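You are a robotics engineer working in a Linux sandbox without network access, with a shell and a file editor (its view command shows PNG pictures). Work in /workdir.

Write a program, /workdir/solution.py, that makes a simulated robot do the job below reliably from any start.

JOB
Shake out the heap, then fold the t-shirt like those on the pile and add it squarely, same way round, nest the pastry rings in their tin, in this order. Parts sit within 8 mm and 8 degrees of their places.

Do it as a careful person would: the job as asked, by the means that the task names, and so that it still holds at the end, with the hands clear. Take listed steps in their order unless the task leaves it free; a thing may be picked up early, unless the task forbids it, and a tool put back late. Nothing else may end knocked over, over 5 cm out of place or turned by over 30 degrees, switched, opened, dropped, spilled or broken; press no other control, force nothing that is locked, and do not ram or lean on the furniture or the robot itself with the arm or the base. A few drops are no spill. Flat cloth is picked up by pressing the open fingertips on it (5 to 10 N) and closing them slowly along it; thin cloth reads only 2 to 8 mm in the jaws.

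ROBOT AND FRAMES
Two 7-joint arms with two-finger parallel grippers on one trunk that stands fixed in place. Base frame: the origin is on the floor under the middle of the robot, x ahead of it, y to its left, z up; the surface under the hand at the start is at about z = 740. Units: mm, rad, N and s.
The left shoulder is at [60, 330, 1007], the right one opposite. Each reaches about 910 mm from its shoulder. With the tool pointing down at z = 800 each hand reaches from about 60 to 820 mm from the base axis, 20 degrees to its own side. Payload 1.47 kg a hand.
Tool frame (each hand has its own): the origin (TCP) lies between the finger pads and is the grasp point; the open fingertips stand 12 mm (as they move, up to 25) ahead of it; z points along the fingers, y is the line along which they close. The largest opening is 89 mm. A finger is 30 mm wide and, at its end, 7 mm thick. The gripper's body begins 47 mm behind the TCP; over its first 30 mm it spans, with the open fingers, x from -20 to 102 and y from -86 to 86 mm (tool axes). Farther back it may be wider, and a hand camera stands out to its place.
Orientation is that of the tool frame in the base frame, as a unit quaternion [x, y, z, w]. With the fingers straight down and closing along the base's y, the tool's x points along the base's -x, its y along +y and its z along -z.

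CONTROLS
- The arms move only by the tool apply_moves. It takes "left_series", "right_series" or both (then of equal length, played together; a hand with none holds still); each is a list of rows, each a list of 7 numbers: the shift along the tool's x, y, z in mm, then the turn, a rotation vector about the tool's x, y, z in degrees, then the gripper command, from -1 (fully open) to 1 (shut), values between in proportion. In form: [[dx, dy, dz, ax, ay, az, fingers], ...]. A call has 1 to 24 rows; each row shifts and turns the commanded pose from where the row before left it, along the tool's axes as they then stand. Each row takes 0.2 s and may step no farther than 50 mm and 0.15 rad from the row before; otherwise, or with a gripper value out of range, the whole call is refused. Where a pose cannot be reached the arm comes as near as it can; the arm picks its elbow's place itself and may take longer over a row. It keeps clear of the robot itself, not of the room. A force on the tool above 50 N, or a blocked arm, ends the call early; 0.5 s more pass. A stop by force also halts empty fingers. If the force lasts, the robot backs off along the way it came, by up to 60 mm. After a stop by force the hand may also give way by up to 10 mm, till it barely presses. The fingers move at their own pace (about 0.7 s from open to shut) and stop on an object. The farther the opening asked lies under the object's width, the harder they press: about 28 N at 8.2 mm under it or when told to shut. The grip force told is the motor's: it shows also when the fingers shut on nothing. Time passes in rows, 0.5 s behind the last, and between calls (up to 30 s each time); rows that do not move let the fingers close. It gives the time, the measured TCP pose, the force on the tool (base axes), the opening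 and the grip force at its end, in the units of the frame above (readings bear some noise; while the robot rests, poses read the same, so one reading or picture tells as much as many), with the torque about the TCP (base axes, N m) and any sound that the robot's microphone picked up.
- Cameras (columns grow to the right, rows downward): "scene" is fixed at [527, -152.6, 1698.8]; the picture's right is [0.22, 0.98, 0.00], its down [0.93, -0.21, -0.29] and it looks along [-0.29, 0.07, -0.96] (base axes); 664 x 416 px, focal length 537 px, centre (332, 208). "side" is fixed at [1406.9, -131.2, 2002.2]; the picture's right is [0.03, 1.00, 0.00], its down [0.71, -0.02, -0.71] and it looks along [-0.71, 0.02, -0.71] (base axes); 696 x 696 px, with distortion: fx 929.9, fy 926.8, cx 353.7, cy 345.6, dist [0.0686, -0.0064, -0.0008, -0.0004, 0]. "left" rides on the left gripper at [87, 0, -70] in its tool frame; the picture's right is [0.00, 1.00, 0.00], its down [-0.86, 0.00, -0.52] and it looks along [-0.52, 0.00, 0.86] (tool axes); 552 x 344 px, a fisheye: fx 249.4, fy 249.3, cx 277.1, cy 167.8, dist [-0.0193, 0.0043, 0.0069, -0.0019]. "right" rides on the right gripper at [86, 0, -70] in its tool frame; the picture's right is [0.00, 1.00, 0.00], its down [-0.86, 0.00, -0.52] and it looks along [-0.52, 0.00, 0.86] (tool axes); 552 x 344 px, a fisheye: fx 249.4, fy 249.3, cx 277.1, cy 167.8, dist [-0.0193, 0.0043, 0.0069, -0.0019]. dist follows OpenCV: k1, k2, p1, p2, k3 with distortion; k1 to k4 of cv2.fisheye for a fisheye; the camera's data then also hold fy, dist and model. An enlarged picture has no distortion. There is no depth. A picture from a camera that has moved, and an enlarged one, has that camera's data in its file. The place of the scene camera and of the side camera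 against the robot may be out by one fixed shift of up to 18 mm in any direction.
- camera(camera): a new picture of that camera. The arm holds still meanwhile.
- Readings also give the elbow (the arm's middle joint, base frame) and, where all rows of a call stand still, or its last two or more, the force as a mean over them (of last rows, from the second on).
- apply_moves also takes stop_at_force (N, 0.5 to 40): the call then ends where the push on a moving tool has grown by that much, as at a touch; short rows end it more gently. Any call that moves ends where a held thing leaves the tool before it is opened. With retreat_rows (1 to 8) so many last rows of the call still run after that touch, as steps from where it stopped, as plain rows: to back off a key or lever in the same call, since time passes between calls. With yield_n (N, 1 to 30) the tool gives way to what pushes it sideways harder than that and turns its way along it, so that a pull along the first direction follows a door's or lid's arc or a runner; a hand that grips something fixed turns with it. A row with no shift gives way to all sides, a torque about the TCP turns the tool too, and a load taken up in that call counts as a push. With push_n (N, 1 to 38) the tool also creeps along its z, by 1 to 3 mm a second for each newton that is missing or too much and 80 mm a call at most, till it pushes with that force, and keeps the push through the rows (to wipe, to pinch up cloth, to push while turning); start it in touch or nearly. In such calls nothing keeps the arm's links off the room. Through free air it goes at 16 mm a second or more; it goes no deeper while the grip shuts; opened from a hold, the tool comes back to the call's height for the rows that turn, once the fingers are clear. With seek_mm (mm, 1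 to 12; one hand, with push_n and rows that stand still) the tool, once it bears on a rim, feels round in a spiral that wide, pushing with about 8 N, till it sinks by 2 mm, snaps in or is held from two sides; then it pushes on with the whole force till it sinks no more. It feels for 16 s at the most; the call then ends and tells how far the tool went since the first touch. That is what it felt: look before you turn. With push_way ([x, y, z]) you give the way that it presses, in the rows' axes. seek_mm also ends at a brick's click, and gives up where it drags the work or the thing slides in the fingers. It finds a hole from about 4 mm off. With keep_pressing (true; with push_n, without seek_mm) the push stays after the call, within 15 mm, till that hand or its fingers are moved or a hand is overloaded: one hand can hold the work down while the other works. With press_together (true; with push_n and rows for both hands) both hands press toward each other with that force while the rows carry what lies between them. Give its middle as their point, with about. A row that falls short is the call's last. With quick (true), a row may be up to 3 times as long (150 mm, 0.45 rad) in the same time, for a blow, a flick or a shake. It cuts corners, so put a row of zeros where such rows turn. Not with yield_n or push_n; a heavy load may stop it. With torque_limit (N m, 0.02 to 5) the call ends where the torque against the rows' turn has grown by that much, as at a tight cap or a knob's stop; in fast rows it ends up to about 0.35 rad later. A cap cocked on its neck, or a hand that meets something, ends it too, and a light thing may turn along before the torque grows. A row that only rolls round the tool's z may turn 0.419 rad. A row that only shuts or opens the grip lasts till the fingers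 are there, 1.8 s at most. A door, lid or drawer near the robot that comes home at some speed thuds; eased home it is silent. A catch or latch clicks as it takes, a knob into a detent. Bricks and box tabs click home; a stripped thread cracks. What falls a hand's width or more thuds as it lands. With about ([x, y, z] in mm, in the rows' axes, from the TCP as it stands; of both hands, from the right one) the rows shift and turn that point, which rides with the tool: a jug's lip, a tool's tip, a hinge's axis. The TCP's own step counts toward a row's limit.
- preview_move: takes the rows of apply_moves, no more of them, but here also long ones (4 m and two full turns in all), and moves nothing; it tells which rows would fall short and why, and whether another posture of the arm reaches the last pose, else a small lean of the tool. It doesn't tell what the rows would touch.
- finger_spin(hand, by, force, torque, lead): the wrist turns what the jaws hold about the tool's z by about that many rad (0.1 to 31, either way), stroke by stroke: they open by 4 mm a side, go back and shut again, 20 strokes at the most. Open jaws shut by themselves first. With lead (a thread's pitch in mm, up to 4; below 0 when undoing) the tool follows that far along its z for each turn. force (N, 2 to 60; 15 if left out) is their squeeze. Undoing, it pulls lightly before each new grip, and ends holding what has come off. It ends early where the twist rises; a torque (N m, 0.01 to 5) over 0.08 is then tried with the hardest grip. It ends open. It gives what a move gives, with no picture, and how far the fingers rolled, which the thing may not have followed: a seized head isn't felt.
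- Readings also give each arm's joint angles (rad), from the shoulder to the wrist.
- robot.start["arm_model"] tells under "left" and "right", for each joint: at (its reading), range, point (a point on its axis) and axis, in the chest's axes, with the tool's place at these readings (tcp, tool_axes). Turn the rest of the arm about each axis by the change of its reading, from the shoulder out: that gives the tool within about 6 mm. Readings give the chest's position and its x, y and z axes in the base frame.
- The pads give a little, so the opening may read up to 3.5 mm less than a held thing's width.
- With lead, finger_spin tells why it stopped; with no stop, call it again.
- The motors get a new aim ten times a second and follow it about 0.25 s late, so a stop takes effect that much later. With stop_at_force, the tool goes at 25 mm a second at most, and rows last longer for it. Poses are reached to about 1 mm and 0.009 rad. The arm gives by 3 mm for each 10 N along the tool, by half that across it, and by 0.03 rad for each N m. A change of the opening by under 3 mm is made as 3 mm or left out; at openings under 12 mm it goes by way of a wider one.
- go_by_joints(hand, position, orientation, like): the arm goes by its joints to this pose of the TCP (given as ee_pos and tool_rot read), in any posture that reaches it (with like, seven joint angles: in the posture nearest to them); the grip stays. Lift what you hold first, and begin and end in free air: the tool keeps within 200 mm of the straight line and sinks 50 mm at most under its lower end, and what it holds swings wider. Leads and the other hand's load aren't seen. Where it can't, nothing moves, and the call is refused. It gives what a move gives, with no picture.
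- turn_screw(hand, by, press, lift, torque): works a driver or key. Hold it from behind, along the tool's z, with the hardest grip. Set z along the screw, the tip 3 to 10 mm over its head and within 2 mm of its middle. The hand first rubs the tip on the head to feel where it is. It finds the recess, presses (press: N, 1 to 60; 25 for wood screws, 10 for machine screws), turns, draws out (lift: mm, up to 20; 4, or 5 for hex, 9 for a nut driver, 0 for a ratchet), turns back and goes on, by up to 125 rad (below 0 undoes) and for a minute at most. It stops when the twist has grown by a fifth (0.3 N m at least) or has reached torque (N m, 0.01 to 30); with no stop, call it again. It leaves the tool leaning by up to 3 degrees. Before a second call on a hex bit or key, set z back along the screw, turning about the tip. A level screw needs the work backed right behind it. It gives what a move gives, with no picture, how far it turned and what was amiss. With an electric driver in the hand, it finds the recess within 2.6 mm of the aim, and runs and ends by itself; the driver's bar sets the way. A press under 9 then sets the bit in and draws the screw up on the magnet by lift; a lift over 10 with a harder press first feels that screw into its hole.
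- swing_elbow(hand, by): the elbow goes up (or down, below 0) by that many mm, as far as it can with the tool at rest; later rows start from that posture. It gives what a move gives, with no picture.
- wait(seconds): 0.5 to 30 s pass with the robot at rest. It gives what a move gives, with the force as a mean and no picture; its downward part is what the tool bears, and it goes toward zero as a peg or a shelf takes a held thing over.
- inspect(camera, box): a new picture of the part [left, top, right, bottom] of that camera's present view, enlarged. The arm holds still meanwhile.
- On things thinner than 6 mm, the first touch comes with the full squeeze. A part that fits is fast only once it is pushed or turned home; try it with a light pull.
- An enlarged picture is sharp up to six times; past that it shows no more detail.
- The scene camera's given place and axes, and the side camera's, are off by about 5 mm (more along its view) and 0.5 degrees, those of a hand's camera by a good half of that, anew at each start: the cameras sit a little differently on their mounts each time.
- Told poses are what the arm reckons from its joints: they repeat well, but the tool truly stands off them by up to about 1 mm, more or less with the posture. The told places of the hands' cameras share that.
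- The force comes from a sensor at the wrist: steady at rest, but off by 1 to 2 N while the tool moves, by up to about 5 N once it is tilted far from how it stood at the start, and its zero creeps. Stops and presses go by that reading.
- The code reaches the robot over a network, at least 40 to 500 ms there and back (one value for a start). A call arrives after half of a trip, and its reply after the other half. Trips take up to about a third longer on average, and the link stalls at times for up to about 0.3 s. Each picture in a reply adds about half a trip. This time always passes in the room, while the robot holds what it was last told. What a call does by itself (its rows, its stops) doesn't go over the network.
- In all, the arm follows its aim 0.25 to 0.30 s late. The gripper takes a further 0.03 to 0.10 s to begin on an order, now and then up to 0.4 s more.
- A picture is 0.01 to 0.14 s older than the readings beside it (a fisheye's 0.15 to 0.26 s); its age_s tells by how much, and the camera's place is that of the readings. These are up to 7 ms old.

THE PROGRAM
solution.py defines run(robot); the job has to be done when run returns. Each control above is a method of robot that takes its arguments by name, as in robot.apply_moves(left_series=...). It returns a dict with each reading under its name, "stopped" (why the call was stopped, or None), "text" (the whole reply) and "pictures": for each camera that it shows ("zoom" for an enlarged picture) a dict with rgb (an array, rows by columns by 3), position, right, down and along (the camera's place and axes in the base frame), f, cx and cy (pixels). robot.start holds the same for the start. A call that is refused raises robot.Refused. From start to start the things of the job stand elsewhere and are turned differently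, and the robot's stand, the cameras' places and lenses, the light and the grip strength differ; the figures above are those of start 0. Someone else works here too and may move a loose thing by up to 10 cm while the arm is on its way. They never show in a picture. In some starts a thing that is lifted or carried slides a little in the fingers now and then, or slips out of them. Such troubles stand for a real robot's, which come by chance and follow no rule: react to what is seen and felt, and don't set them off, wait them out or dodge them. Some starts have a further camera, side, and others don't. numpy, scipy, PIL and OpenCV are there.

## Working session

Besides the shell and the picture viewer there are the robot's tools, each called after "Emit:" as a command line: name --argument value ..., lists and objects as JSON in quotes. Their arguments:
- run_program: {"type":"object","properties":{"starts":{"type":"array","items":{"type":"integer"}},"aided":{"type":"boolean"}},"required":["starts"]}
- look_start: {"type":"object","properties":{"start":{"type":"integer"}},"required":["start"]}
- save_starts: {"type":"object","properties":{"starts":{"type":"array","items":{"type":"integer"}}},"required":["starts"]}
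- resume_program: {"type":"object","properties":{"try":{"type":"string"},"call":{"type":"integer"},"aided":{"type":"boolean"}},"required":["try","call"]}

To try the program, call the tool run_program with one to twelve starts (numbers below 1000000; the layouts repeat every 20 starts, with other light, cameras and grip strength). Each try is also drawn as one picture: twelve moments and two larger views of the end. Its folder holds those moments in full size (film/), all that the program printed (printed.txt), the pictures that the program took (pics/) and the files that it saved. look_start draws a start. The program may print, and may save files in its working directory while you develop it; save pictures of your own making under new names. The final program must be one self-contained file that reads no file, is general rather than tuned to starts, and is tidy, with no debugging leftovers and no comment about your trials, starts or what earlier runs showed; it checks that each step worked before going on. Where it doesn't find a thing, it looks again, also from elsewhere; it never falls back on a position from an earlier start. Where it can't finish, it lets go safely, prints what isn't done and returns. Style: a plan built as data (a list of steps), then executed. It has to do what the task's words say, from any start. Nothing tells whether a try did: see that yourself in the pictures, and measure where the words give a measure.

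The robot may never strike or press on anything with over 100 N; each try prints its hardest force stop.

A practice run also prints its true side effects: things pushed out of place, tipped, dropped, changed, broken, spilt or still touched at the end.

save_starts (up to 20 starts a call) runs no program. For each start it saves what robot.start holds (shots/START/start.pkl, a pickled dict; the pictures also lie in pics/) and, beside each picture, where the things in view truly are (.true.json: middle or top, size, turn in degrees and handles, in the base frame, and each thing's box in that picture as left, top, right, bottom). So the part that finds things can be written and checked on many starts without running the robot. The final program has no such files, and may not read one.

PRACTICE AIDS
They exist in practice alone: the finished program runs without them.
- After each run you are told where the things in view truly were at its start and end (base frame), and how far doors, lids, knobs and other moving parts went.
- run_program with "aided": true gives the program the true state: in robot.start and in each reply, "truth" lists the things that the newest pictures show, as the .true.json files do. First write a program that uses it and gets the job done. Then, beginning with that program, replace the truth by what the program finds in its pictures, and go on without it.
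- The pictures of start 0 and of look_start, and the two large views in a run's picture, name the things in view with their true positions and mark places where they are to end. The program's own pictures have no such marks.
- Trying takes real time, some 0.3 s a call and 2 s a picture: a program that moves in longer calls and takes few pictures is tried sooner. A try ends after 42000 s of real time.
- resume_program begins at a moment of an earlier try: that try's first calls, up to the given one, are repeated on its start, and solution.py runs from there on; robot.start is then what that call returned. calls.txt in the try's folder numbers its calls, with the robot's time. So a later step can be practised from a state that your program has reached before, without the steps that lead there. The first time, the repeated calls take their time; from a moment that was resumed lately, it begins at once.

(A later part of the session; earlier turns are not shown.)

View /workdir/viz/un22.png

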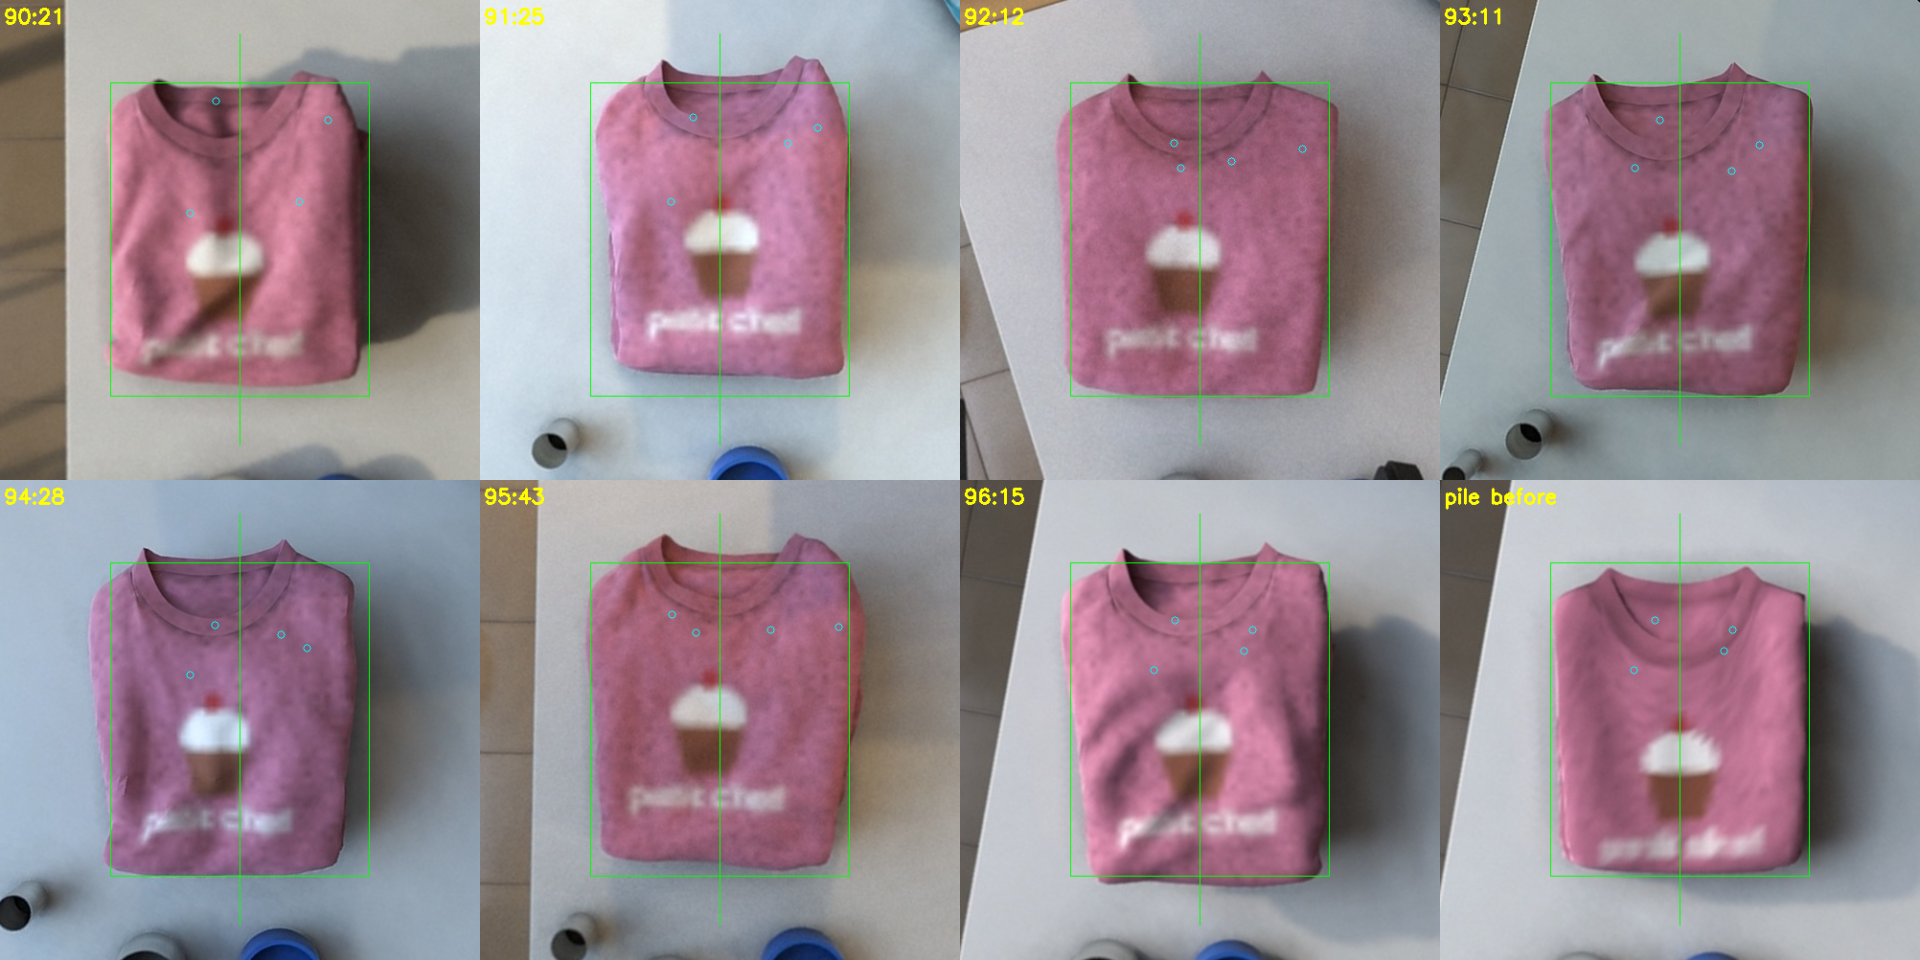

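```bash
cd /workdir; cat solution.py
```

```text
"""Shakes out a t-shirt, folds it like those on the pile and adds it to them, then nests the pastry rings in their tin.

The job is a list of steps (build_plan) that execute runs in turn. Lengths are in mm and angles in degrees, in the base frame.
"""
from collections import Counter, namedtuple
from functools import partial

import cv2
import numpy as np
from scipy import ndimage
from scipy.optimize import least_squares
from scipy.signal import fftconvolve
from scipy.spatial.transform import Rotation

# The robot. TIP is how far the tips of the shut fingers stand ahead of the TCP; a pace is in mm a row.
LEFT, RIGHT = HANDS = ('left', 'right')
OTHER = {LEFT: RIGHT, RIGHT: LEFT}
SIDE = {LEFT: 1, RIGHT: -1}
SHOULDER = {hand: np.array([60., 330. * SIDE[hand], 1007.]) for hand in HANDS}
CAMERA_ON_TOOL = np.array([86.5, 0., -70.])
FULL_GAP, TIP = 88.7, 24.
FAST, BRISK = 125., 80.
UP = np.array([0., 0., 1.])
POINTING_DOWN = Rotation.from_euler('x', 180, degrees=True)

# The table, the free part of it on which the shirt is folded, and the pile.
TABLE, PILE_TOP = 740., 782.
AREA_X, AREA_Y = (222., 720.), (-580., -115.)
FOLDED = np.array([229., 189.])

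# One half of the spread shirt, as (from the hem, from the middle line), and the stretches of its outline.
HALF_SHIRT = np.array([(0, 0), (0, 159), (252, 159), (247, 202), (323, 240), (390, 122), (430, 50), (419, 0)], float)
SHIRT_PARTS = {'hem': (0, 1), 'side': (1, 2), 'sleeve': (2, 5), 'shoulder': (5, 7)}
HEM_CORNER, SLEEVE_TIP, NECK_CORNER = HALF_SHIRT[[1, 4, 6]]

# Spreading it: the widest span of the hands, and the pinch at a corner.
WIDEST_SPAN, CORNER_INSET, CORNER_GAP = 435., 10., 30.

# The side folds: where they run at the hem and at the shoulders, and the arc over which the second flap goes.
HEM_FLAP, HEM_WIDTH, PAST_NECK, NEAR_SHOULDER, FAR_SHOULDER = 73., 171., 54., 93., 84.
FOLD_GAP, FOLD_RISE, FOLD_SLACK = 36., .75, {LEFT: 20., RIGHT: 42.}

# Holding the folded shirt by one end, with the wrists splayed to keep the hands apart.
EdgeGrip = namedtuple('EdgeGrip', 'inset gap lean')
HEM_GRIP, FOLD_GRIP = EdgeGrip(12., 36., 6.), EdgeGrip(8., 40., 22.)
SPLAY, CARRY_SPLAYS, CLOSEST_SPAN = 24., (14., 14.), 140.

# The fold in half: allowances for the cloth's sag and drift, for the length that the fold takes up, and for the uneven grips.
DRAG_HEIGHT, DRAG_SAG, DRAG_DRIFT, FOLD_LOSS, LEFT_LAG = 160., 76., 10., 15., 12.

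# Laying it on the pile: the cloth in the jaws, how far the collar slides back, how the hands end, and the aim (ahead, left, turn).
BITE, OVERSHOOT, END_LEAN, END_HEIGHT, SQUARING, AIM = 29., 22., 10., 16., .7, (8., 1., -2.)

# The tin and the rings, largest first.
Rim = namedtuple('Rim', 'diameter wall top')
TIN, TIN_FLOOR = Rim(68.7, 3.35, TABLE + 22), TABLE + 4
RING_HEIGHT, RING_GRIP = 32., 8.
RINGS = [Rim(diameter, 1.3, TABLE + RING_HEIGHT) for diameter in (58., 48.5, 39., 29.5, 20.)]
NEST_TOP = TIN_FLOOR + RING_HEIGHT


def unit(degrees):
    return np.array([np.cos(np.radians(degrees)), np.sin(np.radians(degrees))])


def axes(degrees):
    return np.array([unit(degrees), unit(degrees + 90)])


def bearing(v):
    return float(np.degrees(np.arctan2(v[1], v[0])))


def length(v):
    return float(np.linalg.norm(v))


def wrap(angle, around=0., period=360.):
    """The angle plus as many periods as bring it nearest to `around`."""
    return around + (angle - around + period / 2) % period - period / 2


def at(xy, z):
    return np.array([xy[0], xy[1], z], float)


def outward(hand, xy):
    return bearing(np.asarray(xy)[:2] - SHOULDER[hand][:2])


def tool_frame(spin, lean):
    """Fingers down, camera toward the bearing `spin`, then the fingers tipped toward `lean` (degrees)."""
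    tip = Rotation.from_rotvec([lean[1], -lean[0], 0.], degrees=True)
    return tip * Rotation.from_euler('z', spin, degrees=True) * POINTING_DOWN


def lean_needed(hand, place, lean=(0., 0.)):
    """How much the tool has to lean outward, on top of `lean`, for the wrist to stay within the arm's length."""
    more = np.arange(0., 80., .5)
    leans = np.radians(np.asarray(lean) + more[:, None] * unit(outward(hand, place)))
    tilt = np.linalg.norm(leans, axis=1, keepdims=True)
    ways = np.hstack([leans * np.sinc(tilt / np.pi), -np.cos(tilt)])
    wrist = place - 269 * ways - SHOULDER[hand]
    along = (wrist * ways).sum(1)
    across = np.linalg.norm(wrist - along[:, None] * ways, axis=1)
    return float(more[np.argmin(np.maximum(np.hypot(along, across - 76), 634.))])


def to(place=None, spin=None, lean=None, gap=None):
    """A goal for one hand; what is left out stays as it is."""
    nan = float('nan')
    return np.r_[[nan] * 3 if place is None else place, nan if spin is None else spin,
                 [nan] * 2 if lean is None else lean, nan if gap is None else gap].astype(float)


def fingertips(place, spin, lean, gap=None):
    """The goal that puts the tips of the nearly closed fingers at `place`."""
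    return to(place - TIP * tool_frame(spin, lean).apply(UP), spin, lean, gap)


def abreast(middle, heading, span, lead, leans, splays):
    """The goals for both hands in a row across `heading`, the fingers leaning toward it and the wrists splayed apart.

    The left hand stands off the row by the vector `lead`, the right one by as much the other way."""
    across, offset = unit(heading + 90), lead - at(unit(heading + 90), 0) * span / 2
    return {hand: fingertips(middle + SIDE[hand] * offset, heading + 90, lean * unit(heading) + SIDE[hand] * splay * across)
            for hand, lean, splay in zip(HANDS, leans, splays)}


AROUND = np.arange(360.)
CIRCLE = unit(AROUND).T
PARKED = {LEFT: to([330, 20, 1050], -55, (0, 0)), RIGHT: to([330, -540, 1120], 0, (0, 0))}


class Arms:
    """Moves both hands along paths given in the base frame. A pose is x, y, z, spin, lean (2), gap."""

    def __init__(self, robot):
        self.robot = robot
        self.read = dict(robot.start)
        self.pose = {}
        for hand in HANDS:
            frame = self.frame(hand)
            way = frame.apply(UP)
            lean = np.degrees(np.arccos(np.clip(-way[2], -1, 1))) * unit(bearing(way))
            spin = bearing((tool_frame(0., lean) * POINTING_DOWN).inv().apply(frame.apply([1., 0., 0.])))
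            wrist = outward(hand, self.place(hand)) + SIDE[hand] * np.degrees(self.read[hand + '_joint angles'][6])
            gap = self.opening(hand) if self.read[hand + '_grasp_force'] < 5 else 0.
            self.pose[hand] = to(self.place(hand), wrap(spin, wrist), lean, gap)

    def call(self, name, **arguments):
        reply = getattr(self.robot, name)(**arguments)
        self.read.update(reply)
        return reply

    def place(self, hand):
        return np.array(self.read[hand + '_ee_pos'], float)

    def frame(self, hand):
        return Rotation.from_quat(self.read[hand + '_tool_rot'])

    def opening(self, hand):
        return self.read[hand + '_opening']

    @staticmethod
    def reachable_frame(hand, pose):
        more = lean_needed(hand, pose[:3], pose[4:6])
        return tool_frame(pose[3], pose[4:6] + more * unit(outward(hand, pose)))

    def spread(self, poses, leg, step, turn):
        """The poses, one per row, that lead from `poses` through a leg at the given pace."""
        goals = {h: np.where(np.isnan(leg.get(h, to())), p, leg.get(h, to())) for h, p in poses.items()}
        share = np.linspace(0, 1, 25)
        cost = np.full(len(share) - 1, 1e-9)
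        for h in poses:
            line = poses[h] + share[:, None] * (goals[h] - poses[h])
            frames = Rotation.concatenate([self.reachable_frame(h, p) for p in line])
            cost = np.maximum.reduce([cost, np.linalg.norm(np.diff(line[:, :3], axis=0), axis=1) / step,
                                      (frames[:-1].inv() * frames[1:]).magnitude() / turn])
        rows = max(leg.get('rows', 1), int(np.ceil(cost.sum() - 1e-3)))
        stops = np.interp(np.arange(1, rows + 1) / rows, np.r_[0, np.cumsum(cost)] / cost.sum(), share)
        return [{h: poses[h] + s * (goals[h] - poses[h]) for h in poses} for s in stops]

    def move(self, *legs, step=48., **options):
        """Plays legs ({hand: goal}, with 'rows' to slow one down). Tells whether all of them ran."""
        quick = step > 50 or any(leg.get('step', 0) > 50 for leg in legs)
        most_step, most_turn = (149., .448) if quick else (49.8, .149)
        track = [{h: self.pose[h] for h in HANDS if any(h in leg for leg in legs)}]
        for leg in legs:
            pace = leg.get('step', step)
            track += self.spread(track[-1], leg, pace, min(.4, max(.135, pace / 300)) if quick else .135)
        if quick:
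            options['quick'] = True
        for first in range(1, len(track), 24):
            part = track[first:first + 24]
            series = {}
            for h in part[0]:
                place, frame, rows = self.place(h), self.frame(h), []
                for pose in (poses[h] for poses in part):
                    shift = frame.inv().apply(pose[:3] - place)
                    twist = (frame.inv() * self.reachable_frame(h, pose)).as_rotvec()
                    shift *= most_step / max(most_step, length(shift))
                    twist *= most_turn / max(most_turn, length(twist))
                    rows.append([*shift, *np.degrees(twist), np.clip(1 - 2 * pose[6] / FULL_GAP, -1, 1)])
                    place, frame = place + frame.apply(shift), frame * Rotation.from_rotvec(twist)
                series[h + '_series'] = np.round(rows, 5).tolist()
            stopped = self.call('apply_moves', **series, **options)['stopped']
            if 'push_n' not in options:
                stopped = stopped or any(length(p[:3] - self.place(h)) > 18 for h, p in part[-1].items())
            for h in part[0]:
                if stopped:
                    poses = [poses[h] for poses in track[first - 1:first + 24]]
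                    self.pose[h] = min(poses[::-1], key=lambda p: length(p[:3] - self.place(h))).copy()
                else:
                    self.pose[h] = part[-1][h].copy()
                if stopped or 'push_n' in options:
                    self.pose[h][:3] = self.place(h)
            if stopped:
                return False
        return True

    def askew(self, hand):
        """Whether the elbow has wandered off to one side."""
        return abs(self.read[hand + '_joint angles'][2]) > .42

    def take_posture(self, hand, goal):
        """Goes to a pose with the elbow up and the wrist unwound."""
        out = outward(hand, goal)
        like = np.radians([-SIDE[hand] * out, -25, 0, 110, 0, 70, SIDE[hand] * (goal[3] - out)])
        try:
            self.call('go_by_joints', hand=hand, position=goal[:3].tolist(), like=like.tolist(),
                      orientation=self.reachable_frame(hand, goal).as_quat().tolist())
        except self.robot.Refused:
            return
        self.pose[hand][:6] = goal[:6]


def viewpoint(xy, height, spin):
    """The goal that puts the hand's camera straight over xy, with the fingers out of its view."""
    lean = 22. * unit(spin)
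    return to(at(xy, TABLE + height) - tool_frame(spin, lean).apply(CAMERA_ON_TOOL), spin, lean, FULL_GAP)


def project(picture, points):
    """Pixels of base-frame points in an enlarged (undistorted) picture."""
    d = np.asarray(points, float) - picture['position']
    depth = np.maximum(d @ np.asarray(picture['along']), 1.)
    return np.stack([picture['f'] * (d @ np.asarray(picture['right'])) / depth + picture['cx'],
                     picture['f'] * (d @ np.asarray(picture['down'])) / depth + picture['cy']], -1)


def unproject(picture, pixels, z):
    """Where the rays through pixels meet the level plane at height z."""
    pixels = np.asarray(pixels, float)
    ray = (np.asarray(picture['along']) + (pixels[..., :1] - picture['cx']) / picture['f'] * picture['right']
           + (pixels[..., 1:] - picture['cy']) / picture['f'] * picture['down'])
    origin = np.asarray(picture['position'], float)
    return origin[:2] + ray[..., :2] * (z - origin[2]) / ray[..., 2:]


class TopView:
    """A picture redrawn as seen from straight above, on the plane at height z."""
    CELL = 2.
    ORIGIN = np.array([130., -760.])
    SHAPE = (390, 520)

    def __init__(self, picture, z):
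        self.z, self.eye = z, np.asarray(picture['position'], float)
        self.xy = self.ORIGIN + self.CELL * np.stack(np.indices(self.SHAPE), -1)
        pixels = project(picture, np.dstack([self.xy, np.full(self.SHAPE, z)])).astype(np.float32)
        smooth = cv2.GaussianBlur(picture['rgb'].astype(np.float32), (0, 0), 1.)
        self.rgb = cv2.remap(smooth, pixels[..., 0], pixels[..., 1], cv2.INTER_LINEAR) + 8
        red, green, blue = np.moveaxis(self.rgb, -1, 0)
        self.pink = ndimage.binary_opening((red + blue > 2.37 * green) & (red > blue) & (blue > .95 * green))

    def hidden_by(self, corners, top):
        """The cells covered by a block that stands on the table."""
        seen = [self.eye[:2] + (corners - self.eye[:2]) * (self.eye[2] - self.z) / (self.eye[2] - z) for z in (TABLE, top)]
        cells = np.round((np.vstack(seen) - self.ORIGIN) / self.CELL).astype(np.int32)[:, ::-1]
        return cv2.fillConvexPoly(np.zeros(self.SHAPE, np.uint8), cv2.convexHull(cells), 1) > 0

    def patches(self, hidden=False):
        """The patches of cloth, the largest first."""
        pink = self.pink & ~np.asarray(hidden)
        labels, count = ndimage.label(ndimage.binary_fill_holes(ndimage.binary_closing(pink, iterations=2)))
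        found = [labels == k for k in range(1, count + 1)]
        return [Patch(mask, self.xy[mask], ndimage.binary_erosion(mask, iterations=3) & ~pink)
                for mask in sorted(found, key=np.sum, reverse=True) if mask.sum() * self.CELL ** 2 > 6000]


class Frame(namedtuple('Frame', 'origin heading')):
    """Axes on the table: `ahead` toward the collar, `left` across."""

    @property
    def ahead(self):
        return unit(self.heading)

    @property
    def left(self):
        return unit(self.heading + 90)

    def local(self, points):
        return (points - self.origin) @ np.array([self.ahead, self.left]).T

    def world(self, ahead, left):
        return self.origin + ahead * self.ahead + left * self.left

    def corners(self, size):
        return np.array([self.world(a * size[0] / 2, b * size[1] / 2) for a in (1, -1) for b in (1, -1)])


class Patch(namedtuple('Patch', 'mask points printed')):
    """The cells of a piece of cloth, their places, and the cells that show its print."""

    @property
    def area(self):
        return len(self.points) * TopView.CELL ** 2

    @property
    def face_up(self):
        return self.printed.sum() * TopView.CELL ** 2 > 1200

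    def box(self):
        """The tightest rectangle: its frame, headed away from the print, and its length and width."""
        middle, size, angle = cv2.minAreaRect(self.points.astype(np.float32))
        if size[0] < size[1]:
< truncated lines 327-940 >
...job.go(hands(far, PILE_TOP + hang - 8, back, (-22, -22)),
           hands(pile.world(end, 0), PILE_TOP + END_HEIGHT, back, (-END_LEAN, -END_LEAN), at(pile.ahead, 0)), step=28)
    job.on_pile = True
    job.go(*job.letting_go(HANDS, 28, -32 * pile.ahead), {RIGHT: PARKED[RIGHT]}, step=FAST)


def check_pile(job):
    """The print has to lie like that of the shirt under it, the collar in the middle, and no edge may stand out."""
    pile, view = job.pile, job.view_of_pile(job.pile.origin, 420, PILE_TOP + 10)
    for patch in view.patches():
        if patch.face_up and length(patch.points.mean(0) - pile.origin) < 60:
            chest, share = patch.print_like(job.model, pile)
            ahead, left = pile.local(chest.world(FOLDED[0] / 2 - 15, 0)) - [FOLDED[0] / 2 - 15, 0]
            overhang = (np.percentile(abs(pile.local(patch.points)), 99.7, axis=0) - FOLDED / 2).max()
            if share > .45 and abs(chest.heading - pile.heading) < 8 and abs(ahead - 12) < 24 and abs(left) < 23 and overhang < 16:
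                return
    raise Stopped('the t-shirt does not lie squarely on the pile')


def finger_reach(gap):
    """How far the fingertips stand ahead of the TCP."""
    return TIP - 12 * (gap / FULL_GAP) ** 2.5


def hover(job, goal):
    """Brings the left hand over the rings to a pose just above them."""
    arms = job.arms
    if arms.askew(LEFT):
        job.go({LEFT: to(at(arms.place(LEFT), 930))}, step=BRISK)
        arms.take_posture(LEFT, np.r_[at(goal, 930), goal[3:]])
    level = np.clip(arms.place(LEFT)[2], max(goal[2], 830), 870)
    job.go({LEFT: np.r_[at(goal, level), goal[3:]]}, {LEFT: goal}, step=BRISK)


def close_picture(job):
    return job.arms.call('inspect', camera=LEFT, box=[137, 20, 417, 300])['pictures']['zoom']


def locate(job, rim, xy, spin):
    """Where a rim lies that is expected at xy, seen from just above it; None if it is not there."""
    hover(job, to(at(xy, rim.top + 58), spin, (0, 0), rim.diameter + 16))
    edges = Edges(close_picture(job), xy, rim.top + job.depth_error, rim.diameter / 2 + 16, .25)
    found, score = edges.rim(rim) if rim is TIN else edges.metal_rim(rim)
    if score > .5 if rim is TIN else score > .66 and not edges.is_blue(found, rim):
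        return found - job.side_error @ axes(spin)


def find_rings(job):
    """Finds the tin and, largest first, the rings that stand outside it."""
    job.go({RIGHT: PARKED[RIGHT]}, step=FAST)
    wanted, job.rings, job.overviews, job.tin, job.socket = RINGS[len(job.nested):], {}, [], None, None
    for xy, height in (((380, 40), 460), ((410, -110), 460), ((340, 110), 400)):
        lift = {LEFT: to(at(job.arms.place(LEFT), max(job.arms.place(LEFT)[2], 900)))}
        job.overviews.append(job.picture_from(LEFT, viewpoint(xy, height, outward(LEFT, xy)), [lift]))
        edges = Edges(job.overviews[-1], (400., -30.), RINGS[0].top, 300, 1.)
        if job.tin is None:
            place, score = edges.tin()
            if score < .45:
                continue
            job.tin = place
        for ring in (ring for ring in wanted if ring not in job.rings):
            place, score = edges.rim(ring, bare_table(job, edges))
            if score > .62 and length(place - job.mistaken.get(ring, np.inf)) > 15:
                job.rings[ring] = place
        if len(job.rings) == len(wanted):
            break
    if job.tin is None:
        raise Stopped('the tin is not to be seen')


def obstacles(job):
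    """The tin, the standing rings and the near end of the pile, each as a middle and a radius."""
    corners = job.pile.corners(job.pile_size - 40)
    return ([(place, rim.diameter / 2) for rim, place in [(TIN, job.tin), *job.rings.items()]]
            + [(place, 20.) for a, b in ((0, 2), (2, 3), (3, 1)) for place in np.linspace(corners[a], corners[b], 7)])


def bare_table(job, edges):
    return (edges.xy[..., 0] > AREA_X[0] + 6) & ~np.any([edges.within(radius + 9, place) for place, radius in obstacles(job)], 0)


def room(job, places, but=None):
    return min(np.linalg.norm(places - place, axis=-1).min() - radius for place, radius in obstacles(job) if place is not but)


def gauge_camera(job):
    """Looks at one ring from opposite sides: its size and its two places tell how the camera sits on the hand."""
    if job.side_error is not None:
        return
    if not job.rings:
        raise Stopped('no ring is to be seen')
    (ring, xy), pictures = max(job.rings.items(), key=lambda item: item[0].diameter), []
    spins = outward(LEFT, xy) + np.array([-90., 90.])
    for spin in spins:
        hover(job, to(at(xy, ring.top + 58), spin, (0, 0), ring.diameter + 16))
        pictures.append(close_picture(job))
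    fits = {depth: [Edges(picture, xy, ring.top + depth, 50, .25).metal_rim(ring) for picture in pictures]
            for depth in np.arange(-15., 12., 1.5)}
    depth = max(fits, key=lambda depth: sum(score for _, score in fits[depth]))
    (first, _), (second, _) = fits[depth]
    if min(score for _, score in fits[depth]) < .66 or length(first - second) > 24:
        raise Stopped('the ring does not show from both sides')
    job.depth_error, job.side_error = depth, axes(spins[0]) @ (first - second) / 2


def holds_ring(job, ring):
    return -4.5 < job.arms.opening(LEFT) - ring.diameter < 3


def lower(job, goal, pace, *first):
    """Goes down gently. Tells whether the way was free."""
    return job.arms.move(*first, {LEFT: goal, 'step': pace}, stop_at_force=3)


def open_and_lift(job, by=6):
    place = job.arms.place(LEFT)
    job.go({LEFT: to(gap=min(job.arms.opening(LEFT) + by, FULL_GAP))}, {LEFT: to(), 'rows': 2},
           {LEFT: to(at(place, max(place[2] + 10, 835)))})


def set_aside(job, lean):
    """Sets what the left hand holds down on a free part of the table, the fingers leaning by so much."""
    spot, spin = max(np.array([(330., -240.), (410., -240.)]), key=lambda xy: min(room(job, xy), 95)), -125.
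    job.go({LEFT: to(job.arms.place(LEFT) + 60 * UP)}, {LEFT: fingertips(at(spot, 830), spin, lean * unit(spin))})
    lower(job, fingertips(at(spot, TABLE + 12), spin, lean * unit(spin)), 4.)
    open_and_lift(job, 22)


def find_lying(job, ring):
    """The middle and the axis of a ring that lies on its side, or None."""
    def fit(picture, xy, reach, step):
        edges = Edges(picture, xy, TABLE + ring.diameter / 2, reach + 40, 1.)
        return edges.lying(ring, step, bare_table(job, edges) & edges.within(reach, xy))
    tiles = [(x, y) for x in range(260, 560, 90) for y in range(-210, 190, 90)]
    afar = max((fit(picture, xy, 64, 15) for picture in job.overviews[:2] for xy in tiles), key=score_of)
    if score_of(afar) > .33:
        spin = wrap(afar[2], outward(LEFT, afar[0]), 180)
        close = fit(job.picture_from(LEFT, viewpoint(afar[0] + 70 * unit(spin), 270, spin)), afar[0], 24, 4)
        xy, score, axis = max(afar, close, key=score_of)
        if score > .45:
            return xy - job.side_error @ axes(spin), axis


def find_leaning(job, ring):
    """The middle and the direction of tilt of a ring that has come down on the tin or against it."""
    spin = outward(LEFT, job.tin)
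    edges = Edges(job.picture_from(LEFT, viewpoint(job.tin, 300, spin)), job.tin, TABLE + 42, 120, .7)
    others = np.any([edges.within(other.diameter / 2, place) for other, place in job.rings.items()], 0)
    xy, _, axis = edges.tilted(ring, edges.within(85, job.tin) & ~others)
    return xy - job.side_error @ axes(spin), axis


def recover(job, ring, socket):
    """Stands up a ring that lies on its side or leans on the tin."""
    lying = find_lying(job, ring)
    xy, axis = lying or find_leaning(job, ring)
    spin = wrap(axis, outward(LEFT, xy), 180)
    if lying:
        tips, lean = at(xy, TABLE + max(ring.diameter / 2 - 5, 7.5)), -8 * unit(spin)
    else:
        tips, lean = at(xy, 4 + (socket.top if length(xy - job.tin) < 46 else TIN.top)), (0, 0)
    sides = xy + np.outer((1, -1), unit(spin + 90)) * ring.diameter / 2
    gap = min(ring.diameter + np.clip(2 * (room(job, sides) - 12), 20, 40), FULL_GAP)
    job.mistaken.clear()
    hover(job, fingertips(at(tips, 825), spin, lean, gap))
    if lower(job, fingertips(tips, spin, lean), 4.) or job.tip(LEFT)[2] < tips[2] + 5:
        job.go({LEFT: to(gap=11)}, {LEFT: to(), 'rows': 2})
        if job.arms.opening(LEFT) > 15:
            return set_aside(job, 62. if lying else 0.)
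    open_and_lift(job)


def take_ring(job, ring):
    """Grips a standing ring by its top, the fingers turned away from its neighbours. Returns where it stood."""
    xy = job.rings[ring]
    fingers = np.array([(along, side * (ring.diameter / 2 + 16)) for along in (-15, 0, 15) for side in (1, -1)])
    spin = max(outward(LEFT, xy) + np.arange(-90., 91., 10.),
               key=lambda spin: min(room(job, xy + fingers @ axes(spin), xy), 18) - abs(spin - outward(LEFT, xy)) / 40)
    xy = locate(job, ring, xy, spin)
    if xy is None:
        job.mistaken[ring] = job.rings[ring]
        raise Stopped('no ring stands where it was seen')
    grip = at(xy, ring.top - RING_GRIP + finger_reach(ring.diameter))
    if lower(job, to(grip), 5., {LEFT: to(grip + 22 * UP), 'step': 5.}):
        job.go({LEFT: to(grip, gap=ring.diameter - 9)}, {LEFT: to()})
        if holds_ring(job, ring):
            return xy
    open_and_lift(job)
    raise Stopped('the fingers did not get hold of the ring')


def insert(job, ring, socket, aim, foot):
    """Lowers the held ring, whose foot is `foot` under the TCP, into the socket. On a rim it lifts and tries beside."""
    arms, entry = job.arms, socket.top + foot
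    home = max(TIN_FLOOR + 1 + foot, socket.top + 4.5 + finger_reach(ring.diameter))
    for shift in [np.zeros(2)] + [2.2 * unit(turn) for turn in (0, 180, 90, 270)] + [3.8 * unit(turn) for turn in range(0, 360, 45)]:
        xy, above = aim + shift @ axes(arms.pose[LEFT][3]), arms.place(LEFT)[2]
        if shift.any():
            above = max(above, entry) + 4
            job.go({LEFT: to(at(arms.place(LEFT), above))}, {LEFT: to(at(xy, above))})
        if not holds_ring(job, ring):
            raise Stopped('the ring slipped out')
        if lower(job, to(at(xy, home)), 2., {LEFT: to(at(xy, min(above, entry + 6))), 'step': 5.}):
            return
        if arms.place(LEFT)[2] < entry - 9:
            return job.go({LEFT: to(arms.place(LEFT) + 2.5 * UP)})
    raise Stopped('the ring does not go in')


def carry_to_tin(job, ring, socket):
    arms, spin = job.arms, outward(LEFT, job.tin)
    stand = take_ring(job, ring)
    grip, taken_spin = arms.place(LEFT), arms.pose[LEFT][3]
    toward_middle = .7 * (job.tin - job.socket) / max(length(job.tin - job.socket), 3.)
    aim = job.socket + toward_middle - (stand - grip[:2]) @ unit(taken_spin) * unit(spin)
    level = grip[2] + NEST_TOP - TABLE + 9
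    try:
        job.go({LEFT: to(at(grip, level))}, {LEFT: to(at(aim, level), spin)}, step=40)
        edges = Edges(close_picture(job), job.tin, TIN.top, 60, 1.)
        if score_of(edges.tin(edges.within(13, job.tin))) < .42:
            raise Stopped('the tin has moved')
        insert(job, ring, socket, aim, grip[2] - TABLE)
    except Stopped:
        if holds_ring(job, ring):
            job.go({LEFT: to(at(arms.place(LEFT), level))}, {LEFT: to(at(grip, level), taken_spin)}, step=40)
            lower(job, to(grip), 4.)
        raise
    finally:
        open_and_lift(job)


def nest_ring(ring, job):
    """Puts a ring into the tin, or into the ring that went in before it, and looks whether it sits there."""
    if ring in job.nested:
        return
    socket, spin = job.nested[-1]._replace(top=NEST_TOP) if job.nested else TIN, outward(LEFT, job.tin)
    if ring in job.rings:
        if job.socket is None:
            job.socket = locate(job, socket, job.tin, spin)
            if job.socket is None:
                raise Stopped('the tin is no longer where it was')
            job.tin = job.socket
        carry_to_tin(job, ring, socket)
    job.socket = locate(job, ring._replace(top=NEST_TOP), job.tin, spin)
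    if job.socket is None:
        if ring not in job.rings:
            recover(job, ring, socket)
        raise Stopped('the ring is not in the tin yet')
    job.nested.append(ring)
    job.rings.pop(ring, None)



Step = namedtuple('Step', 'name action fallback tries until needed', defaults=[np.inf, True])


def build_plan():
    """Each step names the one to go back to if it does not work, how often and till what time it may be tried again,
    and whether the later steps need it."""
    find, shake, again, look = 'find the pile', 'shake out the heap', 'take a corner', 'find the tin and the rings'
    shirt_step = partial(Step, until=950.)
    return [Step(find, survey, find, 2),
            shirt_step(shake, shake_heap, shake, 3),
            shirt_step(again, take_a_corner, again, 6),
            shirt_step('take the far corner', take_the_far_corner, again, 6),
            shirt_step('spread the t-shirt', spread_till_the_hem_shows, again, 8),
            shirt_step('lay it flat', lay_flat, again, 5),
            shirt_step('fold its first side', fold_first_side, again, 5),
            shirt_step('fold its second side', fold_second_side, again, 4),
            shirt_step('fold it in half', fold_in_half, again, 4),
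            shirt_step('add it to the pile', add_to_pile, again, 4),
            shirt_step('have it lie squarely', check_pile, shake, 3, needed=False),
            Step(look, find_rings, look, 2),
            Step('gauge the camera', gauge_camera, look, 3),
            *(Step(f'nest the {ring.diameter:.0f} mm ring', partial(nest_ring, ring), look, 8) for ring in RINGS)]


def execute(job, plan):
    """Runs the steps in turn, going back where one of them did not work. Returns what is left undone."""
    names, index, failures, undone = [step.name for step in plan], 0, Counter(), []
    while index < len(plan):
        step = plan[index]
        try:
            step.action(job)
        except (Stopped, job.arms.robot.Refused) as trouble:
            print(f'{step.name}: {trouble}')
            failures[step.name] += 1
            if failures[step.name] < step.tries and job.arms.read['time'] < step.until:
                index = names.index(step.fallback)
                continue
            if step.needed:
                break
            undone.append(step.name)
        index += 1
    return undone + names[index:]


def clear_hands(job):
    """Lays down whatever cloth is still held and takes both hands up and away."""
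    holding = [hand for hand in HANDS if job.holds(hand)]
    if holding:
        for z in (1150, 800):
            job.arms.move({hand: to([430, 110 * SIDE[hand] - 330, z], lean=(0, 0)) for hand in holding})
        job.arms.move(*job.letting_go(holding, 50))
    job.park()


def run(robot):
    job = Job(robot)
    undone = execute(job, build_plan())
    clear_hands(job)
    print('Not done: ' + ', '.join(undone) if undone else 'Done.')
```

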